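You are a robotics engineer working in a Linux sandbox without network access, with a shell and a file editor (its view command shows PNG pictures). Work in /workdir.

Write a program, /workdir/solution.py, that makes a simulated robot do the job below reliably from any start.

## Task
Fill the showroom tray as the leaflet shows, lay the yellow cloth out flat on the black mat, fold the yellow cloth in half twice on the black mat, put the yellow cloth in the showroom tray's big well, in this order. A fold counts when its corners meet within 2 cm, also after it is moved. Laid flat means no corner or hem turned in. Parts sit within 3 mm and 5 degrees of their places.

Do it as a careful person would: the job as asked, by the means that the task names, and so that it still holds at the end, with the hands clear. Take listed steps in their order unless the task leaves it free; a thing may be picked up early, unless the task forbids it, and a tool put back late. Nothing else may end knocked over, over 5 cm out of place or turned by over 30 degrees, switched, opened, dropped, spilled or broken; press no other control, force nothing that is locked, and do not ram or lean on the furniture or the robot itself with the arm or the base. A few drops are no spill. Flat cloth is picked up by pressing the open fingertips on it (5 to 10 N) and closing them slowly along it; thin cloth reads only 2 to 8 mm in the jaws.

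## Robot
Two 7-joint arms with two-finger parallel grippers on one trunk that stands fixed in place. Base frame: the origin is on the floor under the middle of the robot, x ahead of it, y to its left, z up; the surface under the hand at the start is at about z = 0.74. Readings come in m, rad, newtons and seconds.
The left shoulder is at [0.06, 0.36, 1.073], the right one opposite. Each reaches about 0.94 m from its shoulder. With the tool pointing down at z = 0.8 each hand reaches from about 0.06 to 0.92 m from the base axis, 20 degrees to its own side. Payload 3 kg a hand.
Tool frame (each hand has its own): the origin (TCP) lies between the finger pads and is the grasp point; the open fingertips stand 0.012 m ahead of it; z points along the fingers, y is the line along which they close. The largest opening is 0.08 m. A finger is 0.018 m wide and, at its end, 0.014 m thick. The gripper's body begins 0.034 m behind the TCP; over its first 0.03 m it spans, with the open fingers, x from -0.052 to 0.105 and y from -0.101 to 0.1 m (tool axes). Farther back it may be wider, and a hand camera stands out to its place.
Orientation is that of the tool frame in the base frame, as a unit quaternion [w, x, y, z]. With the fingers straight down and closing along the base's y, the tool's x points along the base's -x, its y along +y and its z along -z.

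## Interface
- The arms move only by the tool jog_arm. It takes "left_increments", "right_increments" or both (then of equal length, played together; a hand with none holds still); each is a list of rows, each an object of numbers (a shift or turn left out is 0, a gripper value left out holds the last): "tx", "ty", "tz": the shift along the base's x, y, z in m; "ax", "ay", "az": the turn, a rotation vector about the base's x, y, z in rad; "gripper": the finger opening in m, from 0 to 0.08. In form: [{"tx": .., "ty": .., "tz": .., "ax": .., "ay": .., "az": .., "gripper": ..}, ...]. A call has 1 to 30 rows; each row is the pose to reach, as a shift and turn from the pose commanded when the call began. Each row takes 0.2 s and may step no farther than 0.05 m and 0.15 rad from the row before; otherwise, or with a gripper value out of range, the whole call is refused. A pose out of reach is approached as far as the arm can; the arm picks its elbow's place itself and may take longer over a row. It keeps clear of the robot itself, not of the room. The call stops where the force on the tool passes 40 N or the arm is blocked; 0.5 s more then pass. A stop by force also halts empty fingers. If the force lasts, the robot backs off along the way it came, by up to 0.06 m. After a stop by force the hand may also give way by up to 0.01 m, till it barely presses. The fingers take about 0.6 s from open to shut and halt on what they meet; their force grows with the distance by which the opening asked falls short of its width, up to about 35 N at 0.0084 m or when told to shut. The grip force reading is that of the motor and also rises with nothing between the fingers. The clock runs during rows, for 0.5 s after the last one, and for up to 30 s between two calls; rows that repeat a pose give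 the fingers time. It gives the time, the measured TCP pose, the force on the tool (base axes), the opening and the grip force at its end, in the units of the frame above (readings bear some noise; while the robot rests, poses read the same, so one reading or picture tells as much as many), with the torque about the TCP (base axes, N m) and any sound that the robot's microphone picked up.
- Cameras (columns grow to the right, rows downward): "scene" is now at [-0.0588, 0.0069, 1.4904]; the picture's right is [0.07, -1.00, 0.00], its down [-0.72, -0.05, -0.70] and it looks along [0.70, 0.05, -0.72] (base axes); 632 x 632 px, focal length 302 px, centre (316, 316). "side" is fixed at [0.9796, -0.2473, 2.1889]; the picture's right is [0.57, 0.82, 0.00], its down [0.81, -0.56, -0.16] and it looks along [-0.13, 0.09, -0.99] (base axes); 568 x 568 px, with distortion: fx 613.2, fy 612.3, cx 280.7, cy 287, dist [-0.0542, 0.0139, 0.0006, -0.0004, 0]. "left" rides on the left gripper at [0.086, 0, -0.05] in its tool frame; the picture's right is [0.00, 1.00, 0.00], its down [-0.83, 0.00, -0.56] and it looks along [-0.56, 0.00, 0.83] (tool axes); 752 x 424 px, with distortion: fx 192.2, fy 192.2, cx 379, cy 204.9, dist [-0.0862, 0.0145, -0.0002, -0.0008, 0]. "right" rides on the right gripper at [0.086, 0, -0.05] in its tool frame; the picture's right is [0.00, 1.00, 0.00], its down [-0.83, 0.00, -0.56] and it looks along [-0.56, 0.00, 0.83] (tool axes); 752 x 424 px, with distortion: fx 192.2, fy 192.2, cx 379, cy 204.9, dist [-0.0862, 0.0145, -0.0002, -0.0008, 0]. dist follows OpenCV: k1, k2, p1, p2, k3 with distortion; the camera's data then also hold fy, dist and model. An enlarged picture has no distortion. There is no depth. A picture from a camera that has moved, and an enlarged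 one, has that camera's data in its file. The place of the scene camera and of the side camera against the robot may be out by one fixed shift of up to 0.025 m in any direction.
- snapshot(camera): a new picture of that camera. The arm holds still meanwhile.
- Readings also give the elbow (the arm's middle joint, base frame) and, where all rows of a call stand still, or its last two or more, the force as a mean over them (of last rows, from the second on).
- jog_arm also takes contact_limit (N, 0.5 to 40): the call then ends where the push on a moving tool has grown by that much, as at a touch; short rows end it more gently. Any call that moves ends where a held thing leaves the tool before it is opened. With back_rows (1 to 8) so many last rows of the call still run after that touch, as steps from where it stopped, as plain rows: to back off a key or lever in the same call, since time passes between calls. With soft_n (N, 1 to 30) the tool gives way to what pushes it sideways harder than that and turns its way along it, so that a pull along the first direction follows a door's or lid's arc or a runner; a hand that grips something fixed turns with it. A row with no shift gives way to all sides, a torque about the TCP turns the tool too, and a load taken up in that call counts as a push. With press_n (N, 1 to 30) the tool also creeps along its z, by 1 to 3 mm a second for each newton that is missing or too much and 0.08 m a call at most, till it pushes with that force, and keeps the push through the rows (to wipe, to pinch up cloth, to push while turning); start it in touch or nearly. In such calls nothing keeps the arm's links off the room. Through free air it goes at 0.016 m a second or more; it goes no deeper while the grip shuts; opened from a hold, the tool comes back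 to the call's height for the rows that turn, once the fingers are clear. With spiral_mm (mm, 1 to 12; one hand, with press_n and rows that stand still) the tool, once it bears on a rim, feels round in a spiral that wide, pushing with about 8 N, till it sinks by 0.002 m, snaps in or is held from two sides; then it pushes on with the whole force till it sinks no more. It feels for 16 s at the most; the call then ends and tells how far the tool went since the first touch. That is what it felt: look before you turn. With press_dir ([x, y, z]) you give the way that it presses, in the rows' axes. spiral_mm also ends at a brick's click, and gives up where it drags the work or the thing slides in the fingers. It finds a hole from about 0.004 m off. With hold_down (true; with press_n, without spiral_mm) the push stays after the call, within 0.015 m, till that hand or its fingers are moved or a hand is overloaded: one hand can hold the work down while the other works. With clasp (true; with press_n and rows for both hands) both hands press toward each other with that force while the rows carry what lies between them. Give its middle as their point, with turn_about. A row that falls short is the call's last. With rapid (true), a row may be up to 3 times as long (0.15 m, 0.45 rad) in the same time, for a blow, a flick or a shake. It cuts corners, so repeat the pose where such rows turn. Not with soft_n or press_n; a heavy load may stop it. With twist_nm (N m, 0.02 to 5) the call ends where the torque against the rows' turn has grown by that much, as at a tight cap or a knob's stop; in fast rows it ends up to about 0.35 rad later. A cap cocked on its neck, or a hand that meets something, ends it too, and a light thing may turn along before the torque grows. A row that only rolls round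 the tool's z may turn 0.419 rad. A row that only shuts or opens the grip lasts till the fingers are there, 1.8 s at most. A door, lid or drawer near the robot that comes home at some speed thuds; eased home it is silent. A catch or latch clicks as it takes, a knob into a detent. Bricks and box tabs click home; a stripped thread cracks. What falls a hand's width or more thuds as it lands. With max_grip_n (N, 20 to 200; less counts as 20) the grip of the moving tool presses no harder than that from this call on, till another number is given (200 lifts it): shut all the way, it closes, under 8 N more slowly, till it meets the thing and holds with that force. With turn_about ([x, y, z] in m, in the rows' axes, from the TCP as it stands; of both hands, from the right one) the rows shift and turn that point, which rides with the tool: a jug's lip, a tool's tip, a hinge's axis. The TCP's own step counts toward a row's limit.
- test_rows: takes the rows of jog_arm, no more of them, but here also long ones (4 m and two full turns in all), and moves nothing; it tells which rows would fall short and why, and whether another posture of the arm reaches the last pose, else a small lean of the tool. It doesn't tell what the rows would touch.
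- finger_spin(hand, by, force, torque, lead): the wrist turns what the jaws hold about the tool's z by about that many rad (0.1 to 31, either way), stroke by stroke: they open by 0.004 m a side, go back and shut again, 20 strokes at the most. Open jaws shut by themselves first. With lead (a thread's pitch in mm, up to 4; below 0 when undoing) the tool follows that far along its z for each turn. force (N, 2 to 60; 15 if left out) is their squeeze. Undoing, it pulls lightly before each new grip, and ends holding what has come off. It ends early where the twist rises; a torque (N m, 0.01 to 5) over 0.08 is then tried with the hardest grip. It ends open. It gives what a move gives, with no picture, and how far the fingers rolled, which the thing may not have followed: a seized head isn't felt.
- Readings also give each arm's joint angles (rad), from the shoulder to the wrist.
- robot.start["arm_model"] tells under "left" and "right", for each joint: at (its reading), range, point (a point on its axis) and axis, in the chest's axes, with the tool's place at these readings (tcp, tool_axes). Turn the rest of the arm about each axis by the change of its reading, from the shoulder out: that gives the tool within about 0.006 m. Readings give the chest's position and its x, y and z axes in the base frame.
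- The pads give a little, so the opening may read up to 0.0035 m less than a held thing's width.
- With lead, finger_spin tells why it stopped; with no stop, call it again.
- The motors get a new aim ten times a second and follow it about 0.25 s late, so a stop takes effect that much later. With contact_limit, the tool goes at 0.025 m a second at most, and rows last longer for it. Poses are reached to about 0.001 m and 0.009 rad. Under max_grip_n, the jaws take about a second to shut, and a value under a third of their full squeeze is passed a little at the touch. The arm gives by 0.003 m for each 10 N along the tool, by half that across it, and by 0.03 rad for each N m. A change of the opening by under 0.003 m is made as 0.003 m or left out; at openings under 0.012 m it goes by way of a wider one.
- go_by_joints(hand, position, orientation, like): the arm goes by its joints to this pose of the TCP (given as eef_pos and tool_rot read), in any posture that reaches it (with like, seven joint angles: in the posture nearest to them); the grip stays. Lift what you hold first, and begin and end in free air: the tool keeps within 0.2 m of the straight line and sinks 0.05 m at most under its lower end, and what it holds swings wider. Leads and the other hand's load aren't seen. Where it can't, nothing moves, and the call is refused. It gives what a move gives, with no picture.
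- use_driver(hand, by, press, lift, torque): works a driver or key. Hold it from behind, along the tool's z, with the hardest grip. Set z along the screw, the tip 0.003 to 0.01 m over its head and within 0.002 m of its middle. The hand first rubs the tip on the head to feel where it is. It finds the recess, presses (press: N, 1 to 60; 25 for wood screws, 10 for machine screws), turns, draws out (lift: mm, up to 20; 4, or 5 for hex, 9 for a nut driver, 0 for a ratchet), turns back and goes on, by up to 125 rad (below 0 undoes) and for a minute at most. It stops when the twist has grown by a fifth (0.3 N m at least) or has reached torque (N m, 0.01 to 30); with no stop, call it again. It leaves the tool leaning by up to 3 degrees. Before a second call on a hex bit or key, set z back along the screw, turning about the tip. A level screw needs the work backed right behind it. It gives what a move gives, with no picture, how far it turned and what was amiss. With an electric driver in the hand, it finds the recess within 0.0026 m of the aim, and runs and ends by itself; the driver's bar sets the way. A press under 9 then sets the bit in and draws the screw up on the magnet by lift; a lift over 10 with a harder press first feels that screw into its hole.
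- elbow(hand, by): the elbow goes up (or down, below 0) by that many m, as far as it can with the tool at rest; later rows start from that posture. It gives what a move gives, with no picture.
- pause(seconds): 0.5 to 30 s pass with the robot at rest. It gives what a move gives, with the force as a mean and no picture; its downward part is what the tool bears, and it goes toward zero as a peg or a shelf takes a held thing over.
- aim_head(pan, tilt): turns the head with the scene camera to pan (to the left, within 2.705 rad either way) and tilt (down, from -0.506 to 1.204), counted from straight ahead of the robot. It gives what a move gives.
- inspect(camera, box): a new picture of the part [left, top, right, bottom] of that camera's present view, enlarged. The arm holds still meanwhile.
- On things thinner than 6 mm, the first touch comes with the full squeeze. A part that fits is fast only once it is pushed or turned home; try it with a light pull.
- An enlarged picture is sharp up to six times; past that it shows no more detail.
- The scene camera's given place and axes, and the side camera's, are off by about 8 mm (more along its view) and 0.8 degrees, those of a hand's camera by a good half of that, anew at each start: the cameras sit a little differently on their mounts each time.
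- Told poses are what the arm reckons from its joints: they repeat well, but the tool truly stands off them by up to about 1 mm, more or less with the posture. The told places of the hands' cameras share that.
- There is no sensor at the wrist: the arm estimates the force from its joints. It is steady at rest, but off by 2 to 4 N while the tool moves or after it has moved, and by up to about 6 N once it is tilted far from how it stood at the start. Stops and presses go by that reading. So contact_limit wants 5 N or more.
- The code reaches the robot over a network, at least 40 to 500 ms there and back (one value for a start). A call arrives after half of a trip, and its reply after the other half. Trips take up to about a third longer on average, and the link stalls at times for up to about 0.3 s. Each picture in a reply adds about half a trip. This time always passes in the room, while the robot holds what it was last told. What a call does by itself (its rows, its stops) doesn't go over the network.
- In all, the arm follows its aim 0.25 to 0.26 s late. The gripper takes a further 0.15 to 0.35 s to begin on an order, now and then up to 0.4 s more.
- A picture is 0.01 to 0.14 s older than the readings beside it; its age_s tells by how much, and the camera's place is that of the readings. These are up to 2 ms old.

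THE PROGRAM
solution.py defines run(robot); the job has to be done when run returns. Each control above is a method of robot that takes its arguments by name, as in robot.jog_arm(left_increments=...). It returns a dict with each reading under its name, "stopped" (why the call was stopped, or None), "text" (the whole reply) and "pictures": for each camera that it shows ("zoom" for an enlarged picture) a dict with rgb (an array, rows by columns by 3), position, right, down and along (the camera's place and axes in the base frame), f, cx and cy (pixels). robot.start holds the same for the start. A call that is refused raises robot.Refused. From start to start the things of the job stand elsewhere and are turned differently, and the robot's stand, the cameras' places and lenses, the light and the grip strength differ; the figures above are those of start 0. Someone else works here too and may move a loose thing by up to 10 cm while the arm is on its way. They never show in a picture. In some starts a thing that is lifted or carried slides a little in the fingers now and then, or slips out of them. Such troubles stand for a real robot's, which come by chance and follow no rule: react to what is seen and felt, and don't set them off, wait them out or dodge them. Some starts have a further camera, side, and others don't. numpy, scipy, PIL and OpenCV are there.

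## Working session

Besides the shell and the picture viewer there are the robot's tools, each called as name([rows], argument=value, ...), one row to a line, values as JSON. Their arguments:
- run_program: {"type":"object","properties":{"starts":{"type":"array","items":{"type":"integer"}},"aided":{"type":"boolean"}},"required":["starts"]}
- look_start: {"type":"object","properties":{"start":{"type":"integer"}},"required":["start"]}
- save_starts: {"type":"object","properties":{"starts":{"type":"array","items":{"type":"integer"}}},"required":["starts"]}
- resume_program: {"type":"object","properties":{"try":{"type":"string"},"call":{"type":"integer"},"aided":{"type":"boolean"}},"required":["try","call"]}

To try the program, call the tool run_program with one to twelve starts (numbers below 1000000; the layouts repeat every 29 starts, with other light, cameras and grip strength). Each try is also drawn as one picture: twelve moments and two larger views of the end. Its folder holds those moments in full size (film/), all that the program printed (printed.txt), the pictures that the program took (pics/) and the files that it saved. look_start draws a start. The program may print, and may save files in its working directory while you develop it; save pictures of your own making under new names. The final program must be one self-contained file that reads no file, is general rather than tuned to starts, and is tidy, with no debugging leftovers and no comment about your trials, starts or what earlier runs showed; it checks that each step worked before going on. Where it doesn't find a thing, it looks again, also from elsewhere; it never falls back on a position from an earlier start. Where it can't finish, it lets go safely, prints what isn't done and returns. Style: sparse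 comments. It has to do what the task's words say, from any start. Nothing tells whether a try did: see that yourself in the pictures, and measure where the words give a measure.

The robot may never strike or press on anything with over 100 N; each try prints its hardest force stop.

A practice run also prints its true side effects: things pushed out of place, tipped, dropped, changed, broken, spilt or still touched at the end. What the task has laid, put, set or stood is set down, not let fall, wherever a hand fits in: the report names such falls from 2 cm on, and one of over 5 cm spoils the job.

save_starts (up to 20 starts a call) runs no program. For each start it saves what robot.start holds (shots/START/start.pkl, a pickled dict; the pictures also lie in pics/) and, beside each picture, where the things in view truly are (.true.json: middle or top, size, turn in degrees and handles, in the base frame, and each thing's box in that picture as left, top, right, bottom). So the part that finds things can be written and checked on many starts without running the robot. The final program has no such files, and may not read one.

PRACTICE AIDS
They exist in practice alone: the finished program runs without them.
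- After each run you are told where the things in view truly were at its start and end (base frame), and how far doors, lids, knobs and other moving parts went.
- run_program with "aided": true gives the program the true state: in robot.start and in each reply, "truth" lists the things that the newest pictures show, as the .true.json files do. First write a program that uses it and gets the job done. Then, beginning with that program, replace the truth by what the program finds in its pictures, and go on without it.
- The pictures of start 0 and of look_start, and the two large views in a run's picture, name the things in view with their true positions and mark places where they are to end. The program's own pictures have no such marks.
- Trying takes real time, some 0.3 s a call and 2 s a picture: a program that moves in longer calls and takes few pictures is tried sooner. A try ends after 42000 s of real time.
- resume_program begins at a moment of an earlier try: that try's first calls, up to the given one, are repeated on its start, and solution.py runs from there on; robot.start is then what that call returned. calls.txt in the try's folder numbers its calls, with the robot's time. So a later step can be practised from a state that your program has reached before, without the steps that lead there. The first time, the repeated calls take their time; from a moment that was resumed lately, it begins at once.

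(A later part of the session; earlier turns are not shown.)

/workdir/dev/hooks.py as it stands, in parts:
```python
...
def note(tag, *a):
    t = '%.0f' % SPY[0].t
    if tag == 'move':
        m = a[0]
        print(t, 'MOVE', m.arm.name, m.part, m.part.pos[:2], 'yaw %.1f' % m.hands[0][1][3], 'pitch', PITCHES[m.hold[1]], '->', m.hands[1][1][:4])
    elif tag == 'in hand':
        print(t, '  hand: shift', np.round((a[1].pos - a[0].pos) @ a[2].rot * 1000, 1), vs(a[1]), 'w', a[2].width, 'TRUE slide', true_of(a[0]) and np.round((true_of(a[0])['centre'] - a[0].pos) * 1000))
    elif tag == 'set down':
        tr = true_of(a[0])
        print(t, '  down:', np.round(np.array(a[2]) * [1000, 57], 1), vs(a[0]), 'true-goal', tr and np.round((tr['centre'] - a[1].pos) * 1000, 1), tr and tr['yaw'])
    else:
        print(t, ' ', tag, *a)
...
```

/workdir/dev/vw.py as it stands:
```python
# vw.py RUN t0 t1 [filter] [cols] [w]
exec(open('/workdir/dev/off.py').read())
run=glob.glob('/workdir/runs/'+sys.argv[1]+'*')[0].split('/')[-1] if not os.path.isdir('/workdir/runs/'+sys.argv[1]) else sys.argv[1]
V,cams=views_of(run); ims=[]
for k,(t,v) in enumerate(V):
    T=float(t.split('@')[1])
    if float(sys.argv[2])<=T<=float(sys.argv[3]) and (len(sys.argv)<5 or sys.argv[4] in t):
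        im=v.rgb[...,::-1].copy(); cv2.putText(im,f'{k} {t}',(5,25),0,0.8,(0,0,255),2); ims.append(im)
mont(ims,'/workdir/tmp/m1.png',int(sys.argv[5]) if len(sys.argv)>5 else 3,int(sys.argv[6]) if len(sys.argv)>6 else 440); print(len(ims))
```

run_program(starts=[65,75,89,68,73], aided=true)

```text
start 65: the program ran to its end; ended at 601 s after 287 calls; force stops 0; side effects: none; picture: runs/018_start65/film.png
truly, at the start (base frame, m): small cleaner bottle middle [0.604, -0.153, 0.78], turned 39.0 degrees; round watch charger middle [0.762, -0.116, 0.746], turned -78.0 degrees; green watch head middle [0.767, -0.26, 0.745], turned -89.0 degrees; green strap pack middle [0.923, -0.236, 0.772], turned -151.0 degrees; round watch charger middle [0.612, -0.092, 0.746], turned -167.0 degrees; purple watch head middle [0.706, -0.119, 0.745], turned 89.0 degrees; purple strap pack middle [0.673, -0.178, 0.772], turned -157.0 degrees; round watch charger middle [0.819, -0.017, 0.746], turned -28.0 degrees; orange watch head middle [0.836, -0.225, 0.745], turned -8.0 degrees; orange strap pack middle [0.741, -0.035, 0.772], turned -70.0 degrees; round watch charger middle [0.829, -0.147, 0.746], turned -154.0 degrees; red watch head middle [0.621, -0.254, 0.745], turned -96.0 degrees; red strap pack middle [0.741, -0.182, 0.772], turned -101.0 degrees; yellow cloth middle [0.75, 0.19, 0.763], its own corners [[0.782, 0.283, 0.743], [0.75, 0.196, 0.744], [0.662, 0.105, 0.743], [0.665, 0.169, 0.755]], 23% lying open; black mat top [0.78, 0.19, 0.742], turned -90.0 degrees; showroom tray's big well top [0.688, -0.385, 0.748], turned -90.0 degrees
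truly, at the end (base frame, m): small cleaner bottle middle [0.898, -0.525, 0.788], turned 39.0 degrees; round watch charger middle [0.898, -0.424, 0.754], turned 88.0 degrees; green watch head middle [0.82, -0.333, 0.753], turned -90.0 degrees; green strap pack middle [0.624, -0.521, 0.78], turned 90.0 degrees; round watch charger middle [0.897, -0.325, 0.754], turned -99.0 degrees; purple watch head middle [0.82, -0.394, 0.753], turned -90.0 degrees; purple strap pack middle [0.668, -0.521, 0.78], turned -90.0 degrees; round watch charger middle [0.898, -0.474, 0.754], turned -73.0 degrees; orange watch head middle [0.82, -0.456, 0.753], turned -90.0 degrees; orange strap pack middle [0.713, -0.52, 0.78], turned -89.0 degrees; round watch charger middle [0.898, -0.375, 0.754], turned -169.0 degrees; red watch head middle [0.821, -0.518, 0.753], turned -90.0 degrees; red strap pack middle [0.756, -0.521, 0.78], turned -90.0 degrees; yellow cloth middle [0.75, 0.19, 0.763], its own corners [[0.782, 0.283, 0.743], [0.75, 0.196, 0.744], [0.662, 0.105, 0.743], [0.665, 0.169, 0.755]], 23% lying open; black mat top [0.78, 0.19, 0.742], turned -90.0 degrees; showroom tray's big well top [0.688, -0.385, 0.748], turned -90.0 degrees
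None

start 75: the program ran to its end; ended at 605 s after 275 calls; force stops 0; side effects: none; picture: runs/018_start75/film.png
truly, at the start (base frame, m): small cleaner bottle middle [0.906, -0.16, 0.78], turned 15.0 degrees; round watch charger middle [0.638, -0.015, 0.746], turned 114.0 degrees; green watch head middle [0.669, -0.243, 0.745], turned -82.0 degrees; green strap pack middle [0.615, -0.084, 0.772], turned -110.0 degrees; round watch charger middle [0.79, -0.057, 0.746], turned -72.0 degrees; purple watch head middle [0.83, -0.139, 0.745], turned -172.0 degrees; purple strap pack middle [0.732, -0.094, 0.772], turned -59.0 degrees; round watch charger middle [0.678, -0.112, 0.746], turned 176.0 degrees; orange watch head middle [0.752, -0.18, 0.745], turned 63.0 degrees; orange strap pack middle [0.901, -0.097, 0.772], turned 146.0 degrees; round watch charger middle [0.559, -0.076, 0.746], turned 95.0 degrees; red watch head middle [0.679, -0.18, 0.745], turned -171.0 degrees; red strap pack middle [0.826, -0.207, 0.772], turned -38.0 degrees; yellow cloth middle [0.728, 0.203, 0.759], its own corners [[0.746, 0.3, 0.743], [0.713, 0.228, 0.743], [0.667, 0.086, 0.743], [0.656, 0.227, 0.747]], 27% lying open; black mat top [0.73, 0.19, 0.742], turned -90.0 degrees; showroom tray's big well top [0.638, -0.385, 0.748], turned -90.0 degrees
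truly, at the end (base frame, m): small cleaner bottle middle [0.848, -0.526, 0.788], turned 0.0 degrees; round watch charger middle [0.848, -0.324, 0.754], turned 158.0 degrees; green watch head middle [0.77, -0.332, 0.753], turned -90.0 degrees; green strap pack middle [0.574, -0.52, 0.78], turned -91.0 degrees; round watch charger middle [0.848, -0.425, 0.754], turned -101.0 degrees; purple watch head middle [0.769, -0.395, 0.753], turned -90.0 degrees; purple strap pack middle [0.618, -0.521, 0.78], turned -90.0 degrees; round watch charger middle [0.848, -0.474, 0.754], turned -48.0 degrees; orange watch head middle [0.77, -0.457, 0.753], turned -90.0 degrees; orange strap pack middle [0.662, -0.521, 0.78], turned 90.0 degrees; round watch charger middle [0.848, -0.375, 0.754], turned 94.0 degrees; red watch head middle [0.77, -0.518, 0.753], turned -90.0 degrees; red strap pack middle [0.706, -0.521, 0.78], turned -90.0 degrees; yellow cloth middle [0.728, 0.203, 0.759], its own corners [[0.746, 0.3, 0.743], [0.713, 0.228, 0.743], [0.667, 0.086, 0.743], [0.656, 0.227, 0.747]], 27% lying open; black mat top [0.73, 0.19, 0.742], turned -90.0 degrees; showroom tray's big well top [0.638, -0.385, 0.748], turned -90.0 degrees
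None

start 89: the program ran to its end; ended at 794 s after 388 calls; force stops 0; side effects: none; picture: runs/018_start89/film.png
truly, at the start (base frame, m): small cleaner bottle middle [0.648, 0.009, 0.78], turned -90.0 degrees; round watch charger middle [0.641, -0.091, 0.746], turned -127.0 degrees; green watch head middle [0.739, -0.189, 0.745], turned -66.0 degrees; green strap pack middle [0.827, -0.135, 0.772], turned -6.0 degrees; round watch charger middle [0.646, -0.157, 0.746], turned -91.0 degrees; purple watch head middle [0.907, -0.109, 0.745], turned -22.0 degrees; purple strap pack middle [0.698, -0.002, 0.772], turned 73.0 degrees; round watch charger middle [0.751, -0.104, 0.746], turned 109.0 degrees; orange watch head middle [0.587, -0.002, 0.745], turned 110.0 degrees; orange strap pack middle [0.813, -0.076, 0.772], turned -42.0 degrees; round watch charger middle [0.841, -0.205, 0.746], turned 114.0 degrees; red watch head middle [0.829, 0.014, 0.745], turned 110.0 degrees; red strap pack middle [0.754, -0.027, 0.772], turned -106.0 degrees; yellow cloth middle [0.786, 0.245, 0.761], its own corners [[0.817, 0.328, 0.743], [0.79, 0.24, 0.743], [0.709, 0.143, 0.743], [0.723, 0.296, 0.744]], 28% lying open; black mat top [0.78, 0.24, 0.742], turned -90.0 degrees; showroom tray's big well top [0.688, -0.335, 0.748], turned -90.0 degrees
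truly, at the end (base frame, m): small cleaner bottle middle [0.683, -0.334, 0.788], turned -94.0 degrees; round watch charger middle [0.893, -0.326, 0.754], turned 157.0 degrees; green watch head middle [0.816, -0.283, 0.753], turned -91.0 degrees; green strap pack middle [0.827, -0.135, 0.772], turned -6.0 degrees; round watch charger middle [0.894, -0.277, 0.754], turned -62.0 degrees; purple watch head middle [0.907, -0.109, 0.745], turned -22.0 degrees; purple strap pack middle [0.629, -0.279, 0.78], turned 59.0 degrees; round watch charger middle [0.892, -0.426, 0.754], turned 33.0 degrees; orange watch head middle [0.814, -0.407, 0.753], turned -91.0 degrees; orange strap pack middle [0.683, -0.281, 0.78], turned -151.0 degrees; round watch charger middle [0.892, -0.376, 0.754], turned -18.0 degrees; red watch head middle [0.816, -0.468, 0.755], turned -90.0 degrees; red strap pack middle [0.627, -0.389, 0.78], turned -121.0 degrees; yellow cloth middle [0.786, 0.245, 0.761], its own corners [[0.817, 0.328, 0.743], [0.79, 0.24, 0.743], [0.709, 0.143, 0.743], [0.723, 0.296, 0.744]], 28% lying open; black mat top [0.78, 0.24, 0.742], turned -90.0 degrees; showroom tray's big well top [0.683, -0.334, 0.748], turned -91.0 degrees
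Trouble('not found: red strap pack')

start 68: the program ran to its end; ended at 609 s after 319 calls; force stops 0; side effects: none; picture: runs/018_start68/film.png
truly, at the start (base frame, m): small cleaner bottle middle [0.573, 0.038, 0.78], turned 170.0 degrees; round watch charger middle [0.85, 0.075, 0.746], turned 47.0 degrees; green watch head middle [0.738, -0.096, 0.745], turned -82.0 degrees; green strap pack middle [0.642, -0.073, 0.772], turned 72.0 degrees; round watch charger middle [0.75, -0.023, 0.746], turned 80.0 degrees; purple watch head middle [0.761, 0.103, 0.745], turned 130.0 degrees; purple strap pack middle [0.56, 0.111, 0.772], turned -86.0 degrees; round watch charger middle [0.856, -0.106, 0.746], turned 33.0 degrees; orange watch head middle [0.554, -0.018, 0.745], turned -90.0 degrees; orange strap pack middle [0.845, -0.04, 0.772], turned -91.0 degrees; round watch charger middle [0.664, -0.014, 0.746], turned -95.0 degrees; red watch head middle [0.691, 0.103, 0.745], turned -147.0 degrees; red strap pack middle [0.684, 0.042, 0.772], turned 39.0 degrees; yellow cloth middle [0.777, 0.354, 0.765], its own corners [[0.808, 0.446, 0.743], [0.766, 0.363, 0.743], [0.708, 0.252, 0.743], [0.719, 0.4, 0.745]], 25% lying open; black mat top [0.73, 0.34, 0.742], turned -90.0 degrees; showroom tray's big well top [0.638, -0.235, 0.748], turned -90.0 degrees
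truly, at the end (base frame, m): small cleaner bottle middle [0.847, -0.376, 0.788], turned 170.0 degrees; round watch charger middle [0.846, -0.326, 0.754], turned -28.0 degrees; green watch head middle [0.77, -0.183, 0.753], turned -90.0 degrees; green strap pack middle [0.573, -0.37, 0.78], turned 90.0 degrees; round watch charger middle [0.848, -0.177, 0.754], turned -56.0 degrees; purple watch head middle [0.769, -0.245, 0.753], turned -90.0 degrees; purple strap pack middle [0.618, -0.37, 0.78], turned -90.0 degrees; round watch charger middle [0.847, -0.277, 0.754], turned -27.0 degrees; orange watch head middle [0.77, -0.308, 0.753], turned -90.0 degrees; orange strap pack middle [0.661, -0.37, 0.78], turned 90.0 degrees; round watch charger middle [0.848, -0.227, 0.754], turned 114.0 degrees; red watch head middle [0.769, -0.37, 0.753], turned -90.0 degrees; red strap pack middle [0.705, -0.37, 0.78], turned 90.0 degrees; yellow cloth middle [0.777, 0.354, 0.765], its own corners [[0.808, 0.446, 0.743], [0.766, 0.363, 0.743], [0.708, 0.252, 0.743], [0.719, 0.4, 0.745]], 25% lying open; black mat top [0.73, 0.34, 0.742], turned -90.0 degrees; showroom tray's big well top [0.637, -0.236, 0.748], turned -90.0 degrees
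None

start 73: the program ran to its end; ended at 207 s after 125 calls; force stops 0; side effects: none; picture: runs/018_start73/film.png
truly, at the start (base frame, m): small cleaner bottle middle [0.631, 0.114, 0.78], turned -155.0 degrees; round watch charger middle [0.526, -0.002, 0.746], turned 114.0 degrees; green watch head middle [0.729, -0.092, 0.745], turned -85.0 degrees; green strap pack middle [0.642, -0.013, 0.772], turned 122.0 degrees; round watch charger middle [0.72, 0.128, 0.746], turned 61.0 degrees; purple watch head middle [0.832, 0.003, 0.745], turned -72.0 degrees; purple strap pack middle [0.771, 0.07, 0.772], turned 1.0 degrees; round watch charger middle [0.609, 0.054, 0.746], turned -53.0 degrees; orange watch head middle [0.648, -0.088, 0.745], turned 81.0 degrees; orange strap pack middle [0.858, 0.112, 0.772], turned 80.0 degrees; round watch charger middle [0.729, -0.012, 0.746], turned 17.0 degrees; red watch head middle [0.683, 0.05, 0.745], turned 167.0 degrees; red strap pack middle [0.788, -0.076, 0.772], turned 166.0 degrees; yellow cloth middle [0.728, 0.35, 0.76], its own corners [[0.74, 0.44, 0.743], [0.725, 0.348, 0.742], [0.663, 0.23, 0.743], [0.685, 0.408, 0.747]], 27% lying open; black mat top [0.73, 0.34, 0.742], turned -90.0 degrees; showroom tray's big well top [0.638, -0.235, 0.748], turned -90.0 degrees
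truly, at the end (base frame, m): small cleaner bottle middle [0.638, -0.289, 0.788], turned -156.0 degrees; round watch charger middle [0.848, -0.175, 0.754], turned 114.0 degrees; green watch head middle [0.729, -0.092, 0.745], turned -85.0 degrees; green strap pack middle [0.583, -0.234, 0.78], turned 150.0 degrees; round watch charger middle [0.72, 0.128, 0.746], turned 61.0 degrees; purple watch head middle [0.832, 0.003, 0.745], turned -72.0 degrees; purple strap pack middle [0.582, -0.289, 0.78], turned 0.0 degrees; round watch charger middle [0.609, 0.054, 0.746], turned -53.0 degrees; orange watch head middle [0.648, -0.088, 0.745], turned 81.0 degrees; orange strap pack middle [0.858, 0.112, 0.772], turned 80.0 degrees; round watch charger middle [0.729, -0.012, 0.746], turned 17.0 degrees; red watch head middle [0.683, 0.05, 0.745], turned 167.0 degrees; red strap pack middle [0.637, -0.233, 0.78], turned -180.0 degrees; yellow cloth middle [0.728, 0.35, 0.76], its own corners [[0.74, 0.44, 0.743], [0.725, 0.348, 0.742], [0.663, 0.23, 0.743], [0.685, 0.408, 0.747]], 27% lying open; black mat top [0.73, 0.34, 0.742], turned -90.0 degrees; showroom tray's big well top [0.638, -0.235, 0.748], turned -90.0 degrees
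Trouble('no way to get at the charger')
```

```bash
cd /workdir; head -30 runs/018_start73/log.txt | cut -c1-170 | grep -v "hand:\|lowered"; echo; grep -v "lowered\|hand:" runs/018_start89/log.txt | cut -c1-170 | tail -n +6 | head -75
```

```text
tray [ 0.6387 -0.2349  0.7484] -0.0025264245642810145 0.9646646 [-0.7393 -2.0802 -7.4494  0.5067 -5.2223  2.9412] 32.8
44   leaflet [0.2866 0.0732 0.5214] -0.997716633489
leaflet (array([ 0.9253, -0.2356,  0.7404]), array([-0.865 , -0.0613,  0.4981])) 44.3
missing [(<<run_path>.Kind object at 0x7f1a91e0dd10>, 'blue'), (<<run_path>.Kind object at 0x7f1a91e0dd10>, 'blue'), (<<run_path>.Kind object at 0x7f1a91e0dd10>, 'blue')]
mounts [ 0.9928 -1.2106  8.9264 -4.0976 -6.8162  3.6644] [  4.96    -2.0565 -10.9882  -1.3996  -6.1123   8.9715] 94.9
95 MOVE right charger [ 0.5257 -0.0011] yaw -0.5 pitch 0.35 -> [ 0.847  -0.1744  0.7688 -0.5261]
117   down: [0.2 0. ] err [ 0.9 -0.7 -0.1] yaw 0 tilt 0/0 s0.76 true-goal [-0.9  0.5  0.1] 114.0
117 MOVE right red strap pack [ 0.7885 -0.0766] yaw -0.2 pitch 0.2 -> [ 0.6387 -0.2349  0.8004  0.    ]
136   down: [1.5 0. ] err [ 1.4 -0.5  0.4] yaw -180 tilt 0/0 s0.84 true-goal [-1.7  1.9 -0.4] -180.0
136 MOVE right purple strap pack [0.7724 0.0698] yaw 0.1 pitch 0.35 -> [ 0.5836 -0.2898  0.8004  0.    ]
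157   down: [0.9 0.1] err [1.4 0.1 0.4] yaw -0 tilt 0/0 s0.72 true-goal [-1.6  0.8 -0.4] 0.0
157 MOVE right green strap pack [ 0.6418 -0.0118] yaw -4.1 pitch 0.0 -> [ 0.5837 -0.2348  0.8004 -3.6652]
183   down: [1.1 0. ] err [-0.1 -0.   0.4] yaw -0 tilt 0/0 s0.71 true-goal [-0.7  0.8 -0.4] 150.0
183 MOVE right bottle [0.6311 0.1145] yaw -3.4 pitch 0.0 -> [ 0.6386 -0.2899  0.8214 -3.4034]
207   down: [0.8 0. ] err [-0.  -0.4  0.4] yaw 0 tilt 0/0 s0.72 true-goal [-0.6  0.9 -0.4] -156.0
Traceback (most recent call last):
  File "solution.py", line 1396, in guarded
    end = job(robot)
  File "solution.py", line 1408, in job
    Filler(room).fill()

72 MOVE right charger [ 0.6448 -0.1571] yaw -0.5 pitch 0.5 -> [ 0.8941 -0.274   0.7687  0.0029]
104   down: [0.1 0. ] err [-0.9  1.  -0.6] yaw 0 tilt 0/0 s0.77 true-goal [ 0.8 -1.1  0.6] -61.0
104 MOVE right charger [ 0.6398 -0.0912] yaw 0.5 pitch 0.5 -> [ 0.8951 -0.3217  0.7687 -0.7825]
129   down: [0.4 0. ] err [-0.1  1.1  0.4] yaw 0 tilt 0/0 s0.72 true-goal [-0.3 -1.1 -0.4] 158.0
129 MOVE right charger [ 0.8408 -0.2055] yaw -4.7 pitch 0.35 -> [ 0.896  -0.3724  0.7683 -0.7825]
167   down: [0.6 0. ] err [-0.   1.3  0.4] yaw 0 tilt 0/0 s0.75 true-goal [-0.5 -1.1 -0.4] -17.0
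167 MOVE right purple strap pack [ 0.6978 -0.001 ] yaw -3.5 pitch 0.2 -> [ 0.6322 -0.2797  0.7999 -3.6652]
194   down: [0.5 0.2] err [-0.7  0.8 -0.1] yaw -0 tilt 0/0 s0.78 true-goal [ 0.8 -1.3  0.1] 60.0
194 MOVE right charger [ 0.7504 -0.1036] yaw 0.5 pitch 0.5 -> [ 0.8954 -0.4217  0.7687 -0.7825]
224   down: [0.3 0. ] err [-0.3  0.4  0.4] yaw 0 tilt 0/0 s0.73 true-goal [ 0.4 -0.1 -0.4] 33.0
236 MOVE right green watch head [ 0.7393 -0.189 ] yaw -2.7 pitch 0.0 -> [ 0.8192 -0.2812  0.7651 -3.1387]
259   down: [0.9 0. ] err [-0.3  1.1  0.4] yaw 0 tilt 0/0 s0.84 true-goal [ 0.8 -1.8 -0.4] -90.0
259 MOVE right bottle [0.6477 0.0098] yaw -0.3 pitch 0.0 -> [ 0.6874 -0.3346  0.8209 -0.2618]
285   down: [0.4 0. ] err [ 0.3  0.8 -0.1] yaw 0 tilt 0/0 s0.77 true-goal [-0.4 -0.4  0.1] -93.0
285 MOVE right orange watch head [ 0.5858 -0.0017] yaw -2.8 pitch 0.0 -> [ 0.8196 -0.4052  0.7651  0.0029]
   [330.7] the right tool went since the first touch: [0.0015, 0.0036, -0.0028]
331   spiral orange watch head [0.0022 0.0037 0.0003] [5.1, -7.5, 7.5]
335   down: [3.8 0.3] err [-0.7  0.5  0.4] yaw -0 tilt 0/0 s0.69 true-goal [ 1.4  3.2 -0.4] -90.0
335 MOVE right orange watch head [ 0.8203 -0.4015] yaw -0.0 pitch 0.2 -> [ 0.8184 -0.4052  0.7666  0.0029]
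   [349.7] stopped in row 3 (right hand): the force on the tool changed by as much as was asked; the commanded pose now lies on the row's line, as far along as the tool g
   [356.6] the right tool went since the first touch: [0.0, 0.0031, -0.0039] | stopped in row 2 (right hand): it sank and bears again, or is held from two sides; the comm
357   spiral orange watch head [0.0003 0.0033 0.0004] [1.3, -0.7, 0.7]
360   down: [3.1 0.2] err [0.1 0.9 0.4] yaw -1 tilt 0/0 s0.66 true-goal [ 0.4  2.2 -0.4] -89.0
360 MOVE right orange watch head [ 0.8201 -0.4021] yaw 0.0 pitch 0.2 -> [ 0.8184 -0.4052  0.7666  0.0029]
   [375.8] stopped in row 4 (right hand): the force on the tool changed by as much as was asked; the commanded pose now lies on the row's line, as far along as the tool g
   [383.4] the right tool went since the first touch: [0.0001, 0.0038, -0.0038] | stopped in row 2 (right hand): it sank and bears again, or is held from two sides; the c
383   spiral orange watch head [ 0.0004  0.0035 -0.0002] [0.3, -1.1, 1.8]
387   down: [3.6 0.5] err [-0.7  0.3  0.4] yaw -0 tilt 0/0 s0.66 true-goal [ 1.4  3.2 -0.4] -89.0
387 MOVE right orange watch head [ 0.8203 -0.4017] yaw 0.0 pitch 0.2 -> [ 0.8184 -0.4052  0.7666  0.0029]
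   [402.5] stopped in row 4 (right hand): the force on the tool changed by as much as was asked; the commanded pose now lies on the row's line, as far along as the tool g
   [410.0] the right tool went since the first touch: [-0.0002, 0.0026, -0.0037] | stopped in row 2 (right hand): it sank and bears again, or is held from two sides; the 
410   spiral orange watch head [ 0.0003  0.0025 -0.0002] [0.1, 0.1, 0.9]
414   down: [2.7 0.4] err [-0.   0.5  0.4] yaw -0 tilt 0/0 s0.65 true-goal [ 0.4  2.2 -0.4] -89.0
414 MOVE right orange watch head [ 0.82   -0.4025] yaw 0.0 pitch 0.2 -> [ 0.8184 -0.4052  0.7666  0.0029]
   [435.6] the right tool went since the first touch: [-0.0013, 0.0034, -0.0043] | stopped in row 2 (right hand): it sank and bears again, or is held from two sides; the 
436   spiral orange watch head [ 0.0002  0.0038 -0.0004] [0.9, -1.3, 1.2]
439   down: [3.7 0.2] err [-0.   0.5  0.4] yaw -1 tilt 0/0 s0.66 true-goal [ 0.4  3.2 -0.4] -89.0
439 MOVE right orange watch head [ 0.82   -0.4015] yaw 0.0 pitch 0.2 -> [ 0.8184 -0.4052  0.7666  0.0029]
   [464.4] the right tool went since the first touch: [0.001, 0.003, -0.0043] | stopped in row 2 (right hand): it sank and bears again, or is held from two sides; the com
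464   spiral orange watch head [ 0.0014  0.0025 -0.0005] [-0.7, -1.6, -0.7]
468   down: [3.1 1.1] err [-0.7  0.4  0.4] yaw 0 tilt 0/0 s0.64 true-goal [ 2.4  2.2 -0.4] -89.0
468 MOVE right orange watch head [ 0.8213 -0.4026] yaw 0.0 pitch 0.0 -> [ 0.8196 -0.4052  0.7651  0.0029]
   [483.4] stopped in row 4 (right hand): the force on the tool changed by as much as was asked; the commanded pose now lies on the row's line, as far along as the tool g
   [491.4] the right tool went since the first touch: [0.0008, 0.0036, -0.0042] | stopped in row 2 (right hand): it sank and bears again, or is held from two sides; the c
491   spiral orange watch head [ 0.0014  0.0031 -0.0003] [-0.3, 0.2, -1.3]
495   down: [3.5 0.5] err [-0.5  0.7  0.4] yaw -0 tilt 0/0 s0.68 true-goal [ 2.4  2.2 -0.4] -89.0
495 MOVE right orange watch head [ 0.8215 -0.4023] yaw 0.0 pitch 0.2 -> [ 0.8184 -0.4052  0.7666  0.0029]
   [509.9] stopped in row 3 (right hand): the force on the tool changed by as much as was asked; the commanded pose now lies on the row's line, as far along as the tool g
   [519.6] the right tool went since the first touch: [0.0007, 0.0033, -0.0044] | stopped in row 2 (right hand): it sank and bears again, or is held from two sides; the c
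520   spiral orange watch head [ 0.0009  0.0034 -0.0005] [1.2, -1.0, 0.2]
523   down: [3.3 0.5] err [-0.7  1.   0.4] yaw -0 tilt 0/0 s0.63 true-goal [ 1.4  2.2 -0.4] -89.0
523 MOVE right orange watch head [ 0.8203 -0.402 ] yaw 0.0 pitch 0.2 -> [ 0.8184 -0.4052  0.7666  0.0029]
   [544.8] the right tool went since the first touch: [-0.0014, 0.0005, -0.0022] | stopped in row 2 (right hand): it sank and bears again, or is held from two sides; the 
545   spiral orange watch head [-0.0008  0.0023 -0.0003] [0.6, -0.8, 0.9]
548   down: [2.5 0.3] err [-1.   1.2  0.4] yaw -0 tilt 0/0 s0.65 true-goal [ 0.4  1.2 -0.4] -90.0
548 MOVE right red strap pack [ 0.7535 -0.0263] yaw -1.9 pitch 0.0 -> [ 0.6325 -0.3897  0.7999 -2.0944]
578   down: [0.5 0.1] err [-0.   0.2 -0.1] yaw -180 tilt 0/0 s0.84 true-goal [-0.5 -0.3  0.1] -120.0
578 MOVE right orange strap pack [ 0.8126 -0.0751] yaw -0.7 pitch 0.5 -> [ 0.6872 -0.2796  0.7999 -2.618 ]
602   down: [1.2 0. ] err [-1.   1.  -0.1] yaw -180 tilt 0/0 s0.84 true-goal [-0.2 -1.4  0.1] -150.0
602 MOVE right red watch head [0.8287 0.0153] yaw 0.3 pitch 0.65 -> [ 0.7222 -0.0076  0.7601  0.5236]
629   down: [0.5 0.2] err [-0.6  1.2  0.4] yaw -0 tilt 0/0 s0.83 true-goal [ 0.2 -1.5 -0.4] 120.0
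629 MOVE right red watch head [ 0.7254 -0.0058] yaw -2.6 pitch 0.0 -> [ 0.8197 -0.4672  0.7651  0.0029]
   [661.3] stopped in row 4 (right hand): the force on the tool changed by as much as was asked; the commanded pose now lies on the row's line, as far along as the tool g
   [679.2] the right tool went since the first touch: [-0.0061, -0.0004, -0.0001]
679   spiral red watch head [-0.0052  0.0011 -0.0003] [-1.0, -6.8, 7.9]
683   down: [5.4 0.6] err [0.5 0.9 0.4] yaw -0 tilt 0/0 s0.73 true-goal [-5.7  0.2 -0.4] -90.0
683 MOVE right red watch head [ 0.8145 -0.4661] yaw -0.0 pitch 0.0 -> [ 0.8197 -0.4672  0.7651  0.0029]
   [707.5] the right tool went since the first touch: [-0.0064, 0.0001, -0.0044] | stopped in row 2 (right hand): it sank and bears again, or is held from two sides; the 
708   spiral red watch head [-0.006  -0.0005 -0.001 ] [-0.7, -2.2, -0.7]
711   down: [6.  1.2] err [-0.2  0.3  0.4] yaw 0 tilt 0/0 s0.74 true-goal [-5.7 -0.8 -0.4] -91.0
711 MOVE right red watch head [ 0.8138 -0.4677] yaw -0.0 pitch 0.0 -> [ 0.8197 -0.4672  0.7651  0.0029]
   [727.1] stopped in row 4 (right hand): the force on the tool changed by as much as was asked; the commanded pose now lies on the row's line, as far along as the tool g
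   [744.5] the right tool went since the first touch: [-0.0049, -0.0003, -0.001]
744   spiral red watch head [-0.0035 -0.0001  0.0027] [-2.0, -2.9, 7.2]
748   down: [4.8 0.3] err [-1.   0.6 -1.6] yaw -0 tilt 0/6 s0.51 true-goal [-3.7 -0.8  1.6] -90.0
```

```bash
cd /workdir && for r in 65 75 68; do echo $r; grep "lowered\|spiral\|gone\|moved\|no way\|bad\|fail" runs/018_start$r/log.txt | sed 's/strap //;s/watch //' | awk '{$1=$1};1' | cut -c1-80 | grep -v "^\[" | paste -sd'|' | cut -c1-1700; done;  grep -A4 "^285 MOVE\|^629 MOVE" runs/018_start89/log.txt | cut -c1-200; cat runs/018_start*/log.txt | grep -o "TRUE slide.*" | sort | uniq -c | sort -rn | awk '{$1=$1};1' | sed 's/TRUE slide//' | paste -sd' '
```

```text
65
111 lowered charger [0.0006 0.0007 0.0013] [-0.9, -0.1, 1.6]|117 spiral charger [-0.0012 -0.0005 0.0007] [0.2, 0.0, 1.8]|140 carry failed red pack 0.0312 stopped in row 4 (right hand): the held thing l|178 lowered green pack [-0.0001 0.0009 0.0259] [0.3, 0.2, -0.9]|208 lowered red pack [0.0003 0. 0.0007] [-1.6, 0.5, -1.2]|242 lowered charger [ 0.0001 -0.0005 -0.0002] [-0.9, 1.6, -0.9]|276 lowered charger [0.0003 0.0003 0.0003] [-0.2, -0.4, 0.1]|313 lowered orange pack [ 0.0004 -0.0004 0.0004] [-1.5, -0.3, -1.0]|345 lowered charger [0. 0.0002 0. ] [0.2, 0.6, -0.2]|386 lowered red head [0.0004 0.0004 0. ] [-0.4, -1.3, 0.4]|409 lowered green head [ 0.0002 -0.0002 0.0006] [-1.4, -0.6, -1.5]|436 lowered orange head [-0.0003 0.0002 0.0004] [-0.2, -0.6, -1.0]|469 lowered purple head [-0.0005 0.0002 -0.0001] [-0.7, -1.7, -0.8]|494 lowered red pack [-0.0004 -0.0002 0.0002] [-0.6, 0.0, -1.0]|520 lowered green pack [-0.0002 -0.0003 0.0005] [-0.2, -0.9, -0.5]|541 lowered orange pack [ 0.0002 0.0003 -0.0001] [-1.6, -0.3, 0.5]|567 lowered purple pack [-0.0002 -0.0003 -0.0002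] [-0.7, -2.1, -0.3]|596 lowered bottle [-0.0005 0. 0. ] [0.3, 0.5, -0.9]
75
110 lowered charger [0.0005 0.0003 0.0008] [-1.8, 0.7, 0.5]|140 lowered charger [ 0.0003 -0.0004 -0. ] [-3.7, 0.6, 2.7]|170 lowered purple pack [-0. 0.0002 0.0002] [-1.0, 1.6, -0.4]|205 lowered charger [ 0.0006 -0.0005 0.0007] [-2.8, 0.2, -0.5]|234 lowered charger [ 0.0001 -0.0004 0.0009] [-1.7, 0.0, -0.3]|278 lowered red head [ 0.0001 0.0002 -0.0002] [-0.6, 0.9, -1.4]|303 lowered green head [ 0.0001 0. -0. ] [-0.3, 1.0, -0.7]|334 lowered orange head [-0.0001 -0.0005 0.0004] [-1.8, -0.1, 1.4]|358 lowered red pack [-0. -0.0002 0.0002] [-0.7, -0.4, 1.7]|390 lowered purple head [-0.0006 -0.0001 0.0001] [-1.7, 0.0, -1.0]|426 lowered green pack [-0.0004 0.0006 0.0139] [-1.1, 0.2, 0.4]|440 spiral green pack [-0.0052 0.0018 -0.0004] [-2.5, 2.0, -1.3]|470 lowered red pack [0. 0.0009 0.0131] [-2.5, 0.8, 1.2]|473 spiral red pack [-0.0003 0.0009 0.0002] [-1.5, 2.2, -0.2]|497 lowered purple pack [0.0006 0.0001 0.0119] [-1.3, 1.2, -0.3]|509 spiral purple pack [ 0.0062 0.0008 -0.0002] [-0.6, 1.4, 2.0]|521 moved [-0.0023 -0.0055 -0. ]|546 lowered orange pack [ 0.0001 0.0001 -0. ] [-2.9, 0.4, 0.4]|571 lowered orange pack [ 0.0003 0.0004 -0. ] [-1.7, 1.0, 0.5]|600 lowered bottle [ 0.0002 -0.0002 0.0008] [-2.8, 0.5, 0.9]
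68
104 lowered charger [-0.0001 -0.0002 -0.0003] [-0.4, 1.8, 1.7]|130 lowered green pack [-0. -0.0004 0.0002] [0.8, 1.3, 1.4]|158 lowered charger [ 0.0003 -0.0002 0.0007] [0.1, 2.3, 0.0]|174 carry failed orange pack 0.0192 stopped in row 5 (right hand): the held thin|207 lowered orange pack [-0. -0.0003 0.0006] [0.7, 1.7, 1.8]|232 lowered charger [-0.0001 -0.0005 0.0001] [-0.8, 0.6, 1.3]|259 lowered charger [-0.0004 -0.0006 0.0001] [-0.3, 1.5, 1.9]|287 lowered charger [-0.0003 -0.0001 0.0002] [-0.1, 0.9, -0.9]|325 lowered green head [ 0.0003 0.0005 -0. ] [0.4, 0.7, 2.1]|351 lowered bottle [ 0.0002 -0. 0.0004] [-0.4, 0.2, 0.6]|374 lowered orange head [ 0.0004 -0.0007 0.0004] [0.3, 1.1, 0.9]|398 lowered red pack [ 0.0001 0.0001 -0. ] [-0.8, 2.6, 4.0]|428 lowered red head [ 0.0004 -0.0003 0.0001] [0.0, 0.4, 1.5]|461 lowered purple head [ 0.0007 -0.0002 0.0021] [-1.3, -1.1, 4.5]|467 spiral purple head [-0.001 -0.0009 -0.0003] [1.4, 1.4, 1.4]|496 lowered purple pack [0.0001 0.0001 0.0001] [-0.4, 0.9, 1.9]|517 lowered red pack [-0.0006 -0.0001 0.0001] [-1.7, 0.7, 3.0]|538 lowered orange pack [-0.0001 -0.0009 0.0126] [-1.1, 3.5, 0.5]|554 spiral orange pack [-0.0057 0.0001 0.0022] [0.8, 1.0, 0.9]|577 lowered green pack [0.0002 0.0002 0.014 ] [-0.6, 1.2, 1.1]|584 spiral green pack [-0.004 0.0004 -0.0002] [-0.1, 0.8, 1.2]|605 lowered bottle [-0. 0.0001 0.0003] [-3.4, -1.8, 2.2]
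285 MOVE right orange watch head [ 0.5858 -0.0017] yaw -2.8 pitch 0.0 -> [ 0.8196 -0.4052  0.7651  0.0029]
310   hand: shift [0.2 0.2 3. ] err [0.8 1.3 0.3] yaw 0 tilt 1/1 s0.69 w 0.0316 TRUE slide [-1. -1. -3.]
314   lowered orange watch head [0.0005 0.     0.0031] [0.8, -2.1, 5.4]
   [330.7] the right tool went since the first touch: [0.0015, 0.0036, -0.0028]
331   spiral orange watch head [0.0022 0.0037 0.0003] [5.1, -7.5, 7.5]
--
629 MOVE right red watch head [ 0.7254 -0.0058] yaw -2.6 pitch 0.0 -> [ 0.8197 -0.4672  0.7651  0.0029]
657   hand: shift [-1.1 -0.5  0.2] err [-1.4  0.2 -0.6] yaw 0 tilt 1/1 s0.65 w 0.0316 TRUE slide [0. 0. 0.]
   [661.3] stopped in row 4 (right hand): the force on the tool changed by as much as was asked; the commanded pose now lies on the row's line, as far along as the tool got
661   lowered red watch head [ 0.0015 -0.0003  0.0038] [-0.4, -0.8, -0.3]
   [679.2] the right tool went since the first touch: [-0.0061, -0.0004, -0.0001]
6  [ 0. -1. 0.] 5  [ 0. 0. -0.] 4  [-0. 0. -1.] 4  [ 1. -1. -0.] 4  [ 0. -1. -0.] 3  [-1. -0. -1.] 3  [-0. -1. 1.] 3  [-0. -0. -0.] 3  [-0. 1. -1.] 3  [ 0. -0. -0.] 3  [ 0. 0. -1.] 2  [1. 0. 0.] 2  [-1. -0. -0.] 2  [-0. -1. -1.] 2  [-0. 0. -0.] 1  [1. 1. 0.] 1  [0. 1. 1.] 1  [0. 0. 0.] 1  [-3. 2. 0.] 1  [-2. 0. -1.] 1  [-1. -1. -3.] 1  [-1. -1. -2.] 1  [-1. -1. -0.] 1  [-1. -0. 0.] 1  [-1. 1. -1.] 1  [-1. 1. 0.] 1  [-1. 0. -1.] 1  [-0. -1. 0.] 1  [-0. -0. 0.] 1  [-0. 1. -0.] 1  [-0. 1. 0.] 1  [-0. 0. -2.] 1  [-0. 0. 0.] 1  [ 1. -1. 1.] 1  [ 1. -1. 0.] 1  [ 1. -0. -1.] 1  [ 1. -0. -0.] 1  [ 1. -0. 0.] 1  [ 0. -2. 1.] 1  [ 0. -1. -1.] 1  [ 0. -1. 1.] 1  [ 0. -0. -1.] 1  [ 0. -0. 0.]
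```

```bash
cd /workdir && python3 dev/vw.py 018_start73 45 60 look_down 2 660
```

```text
6
```

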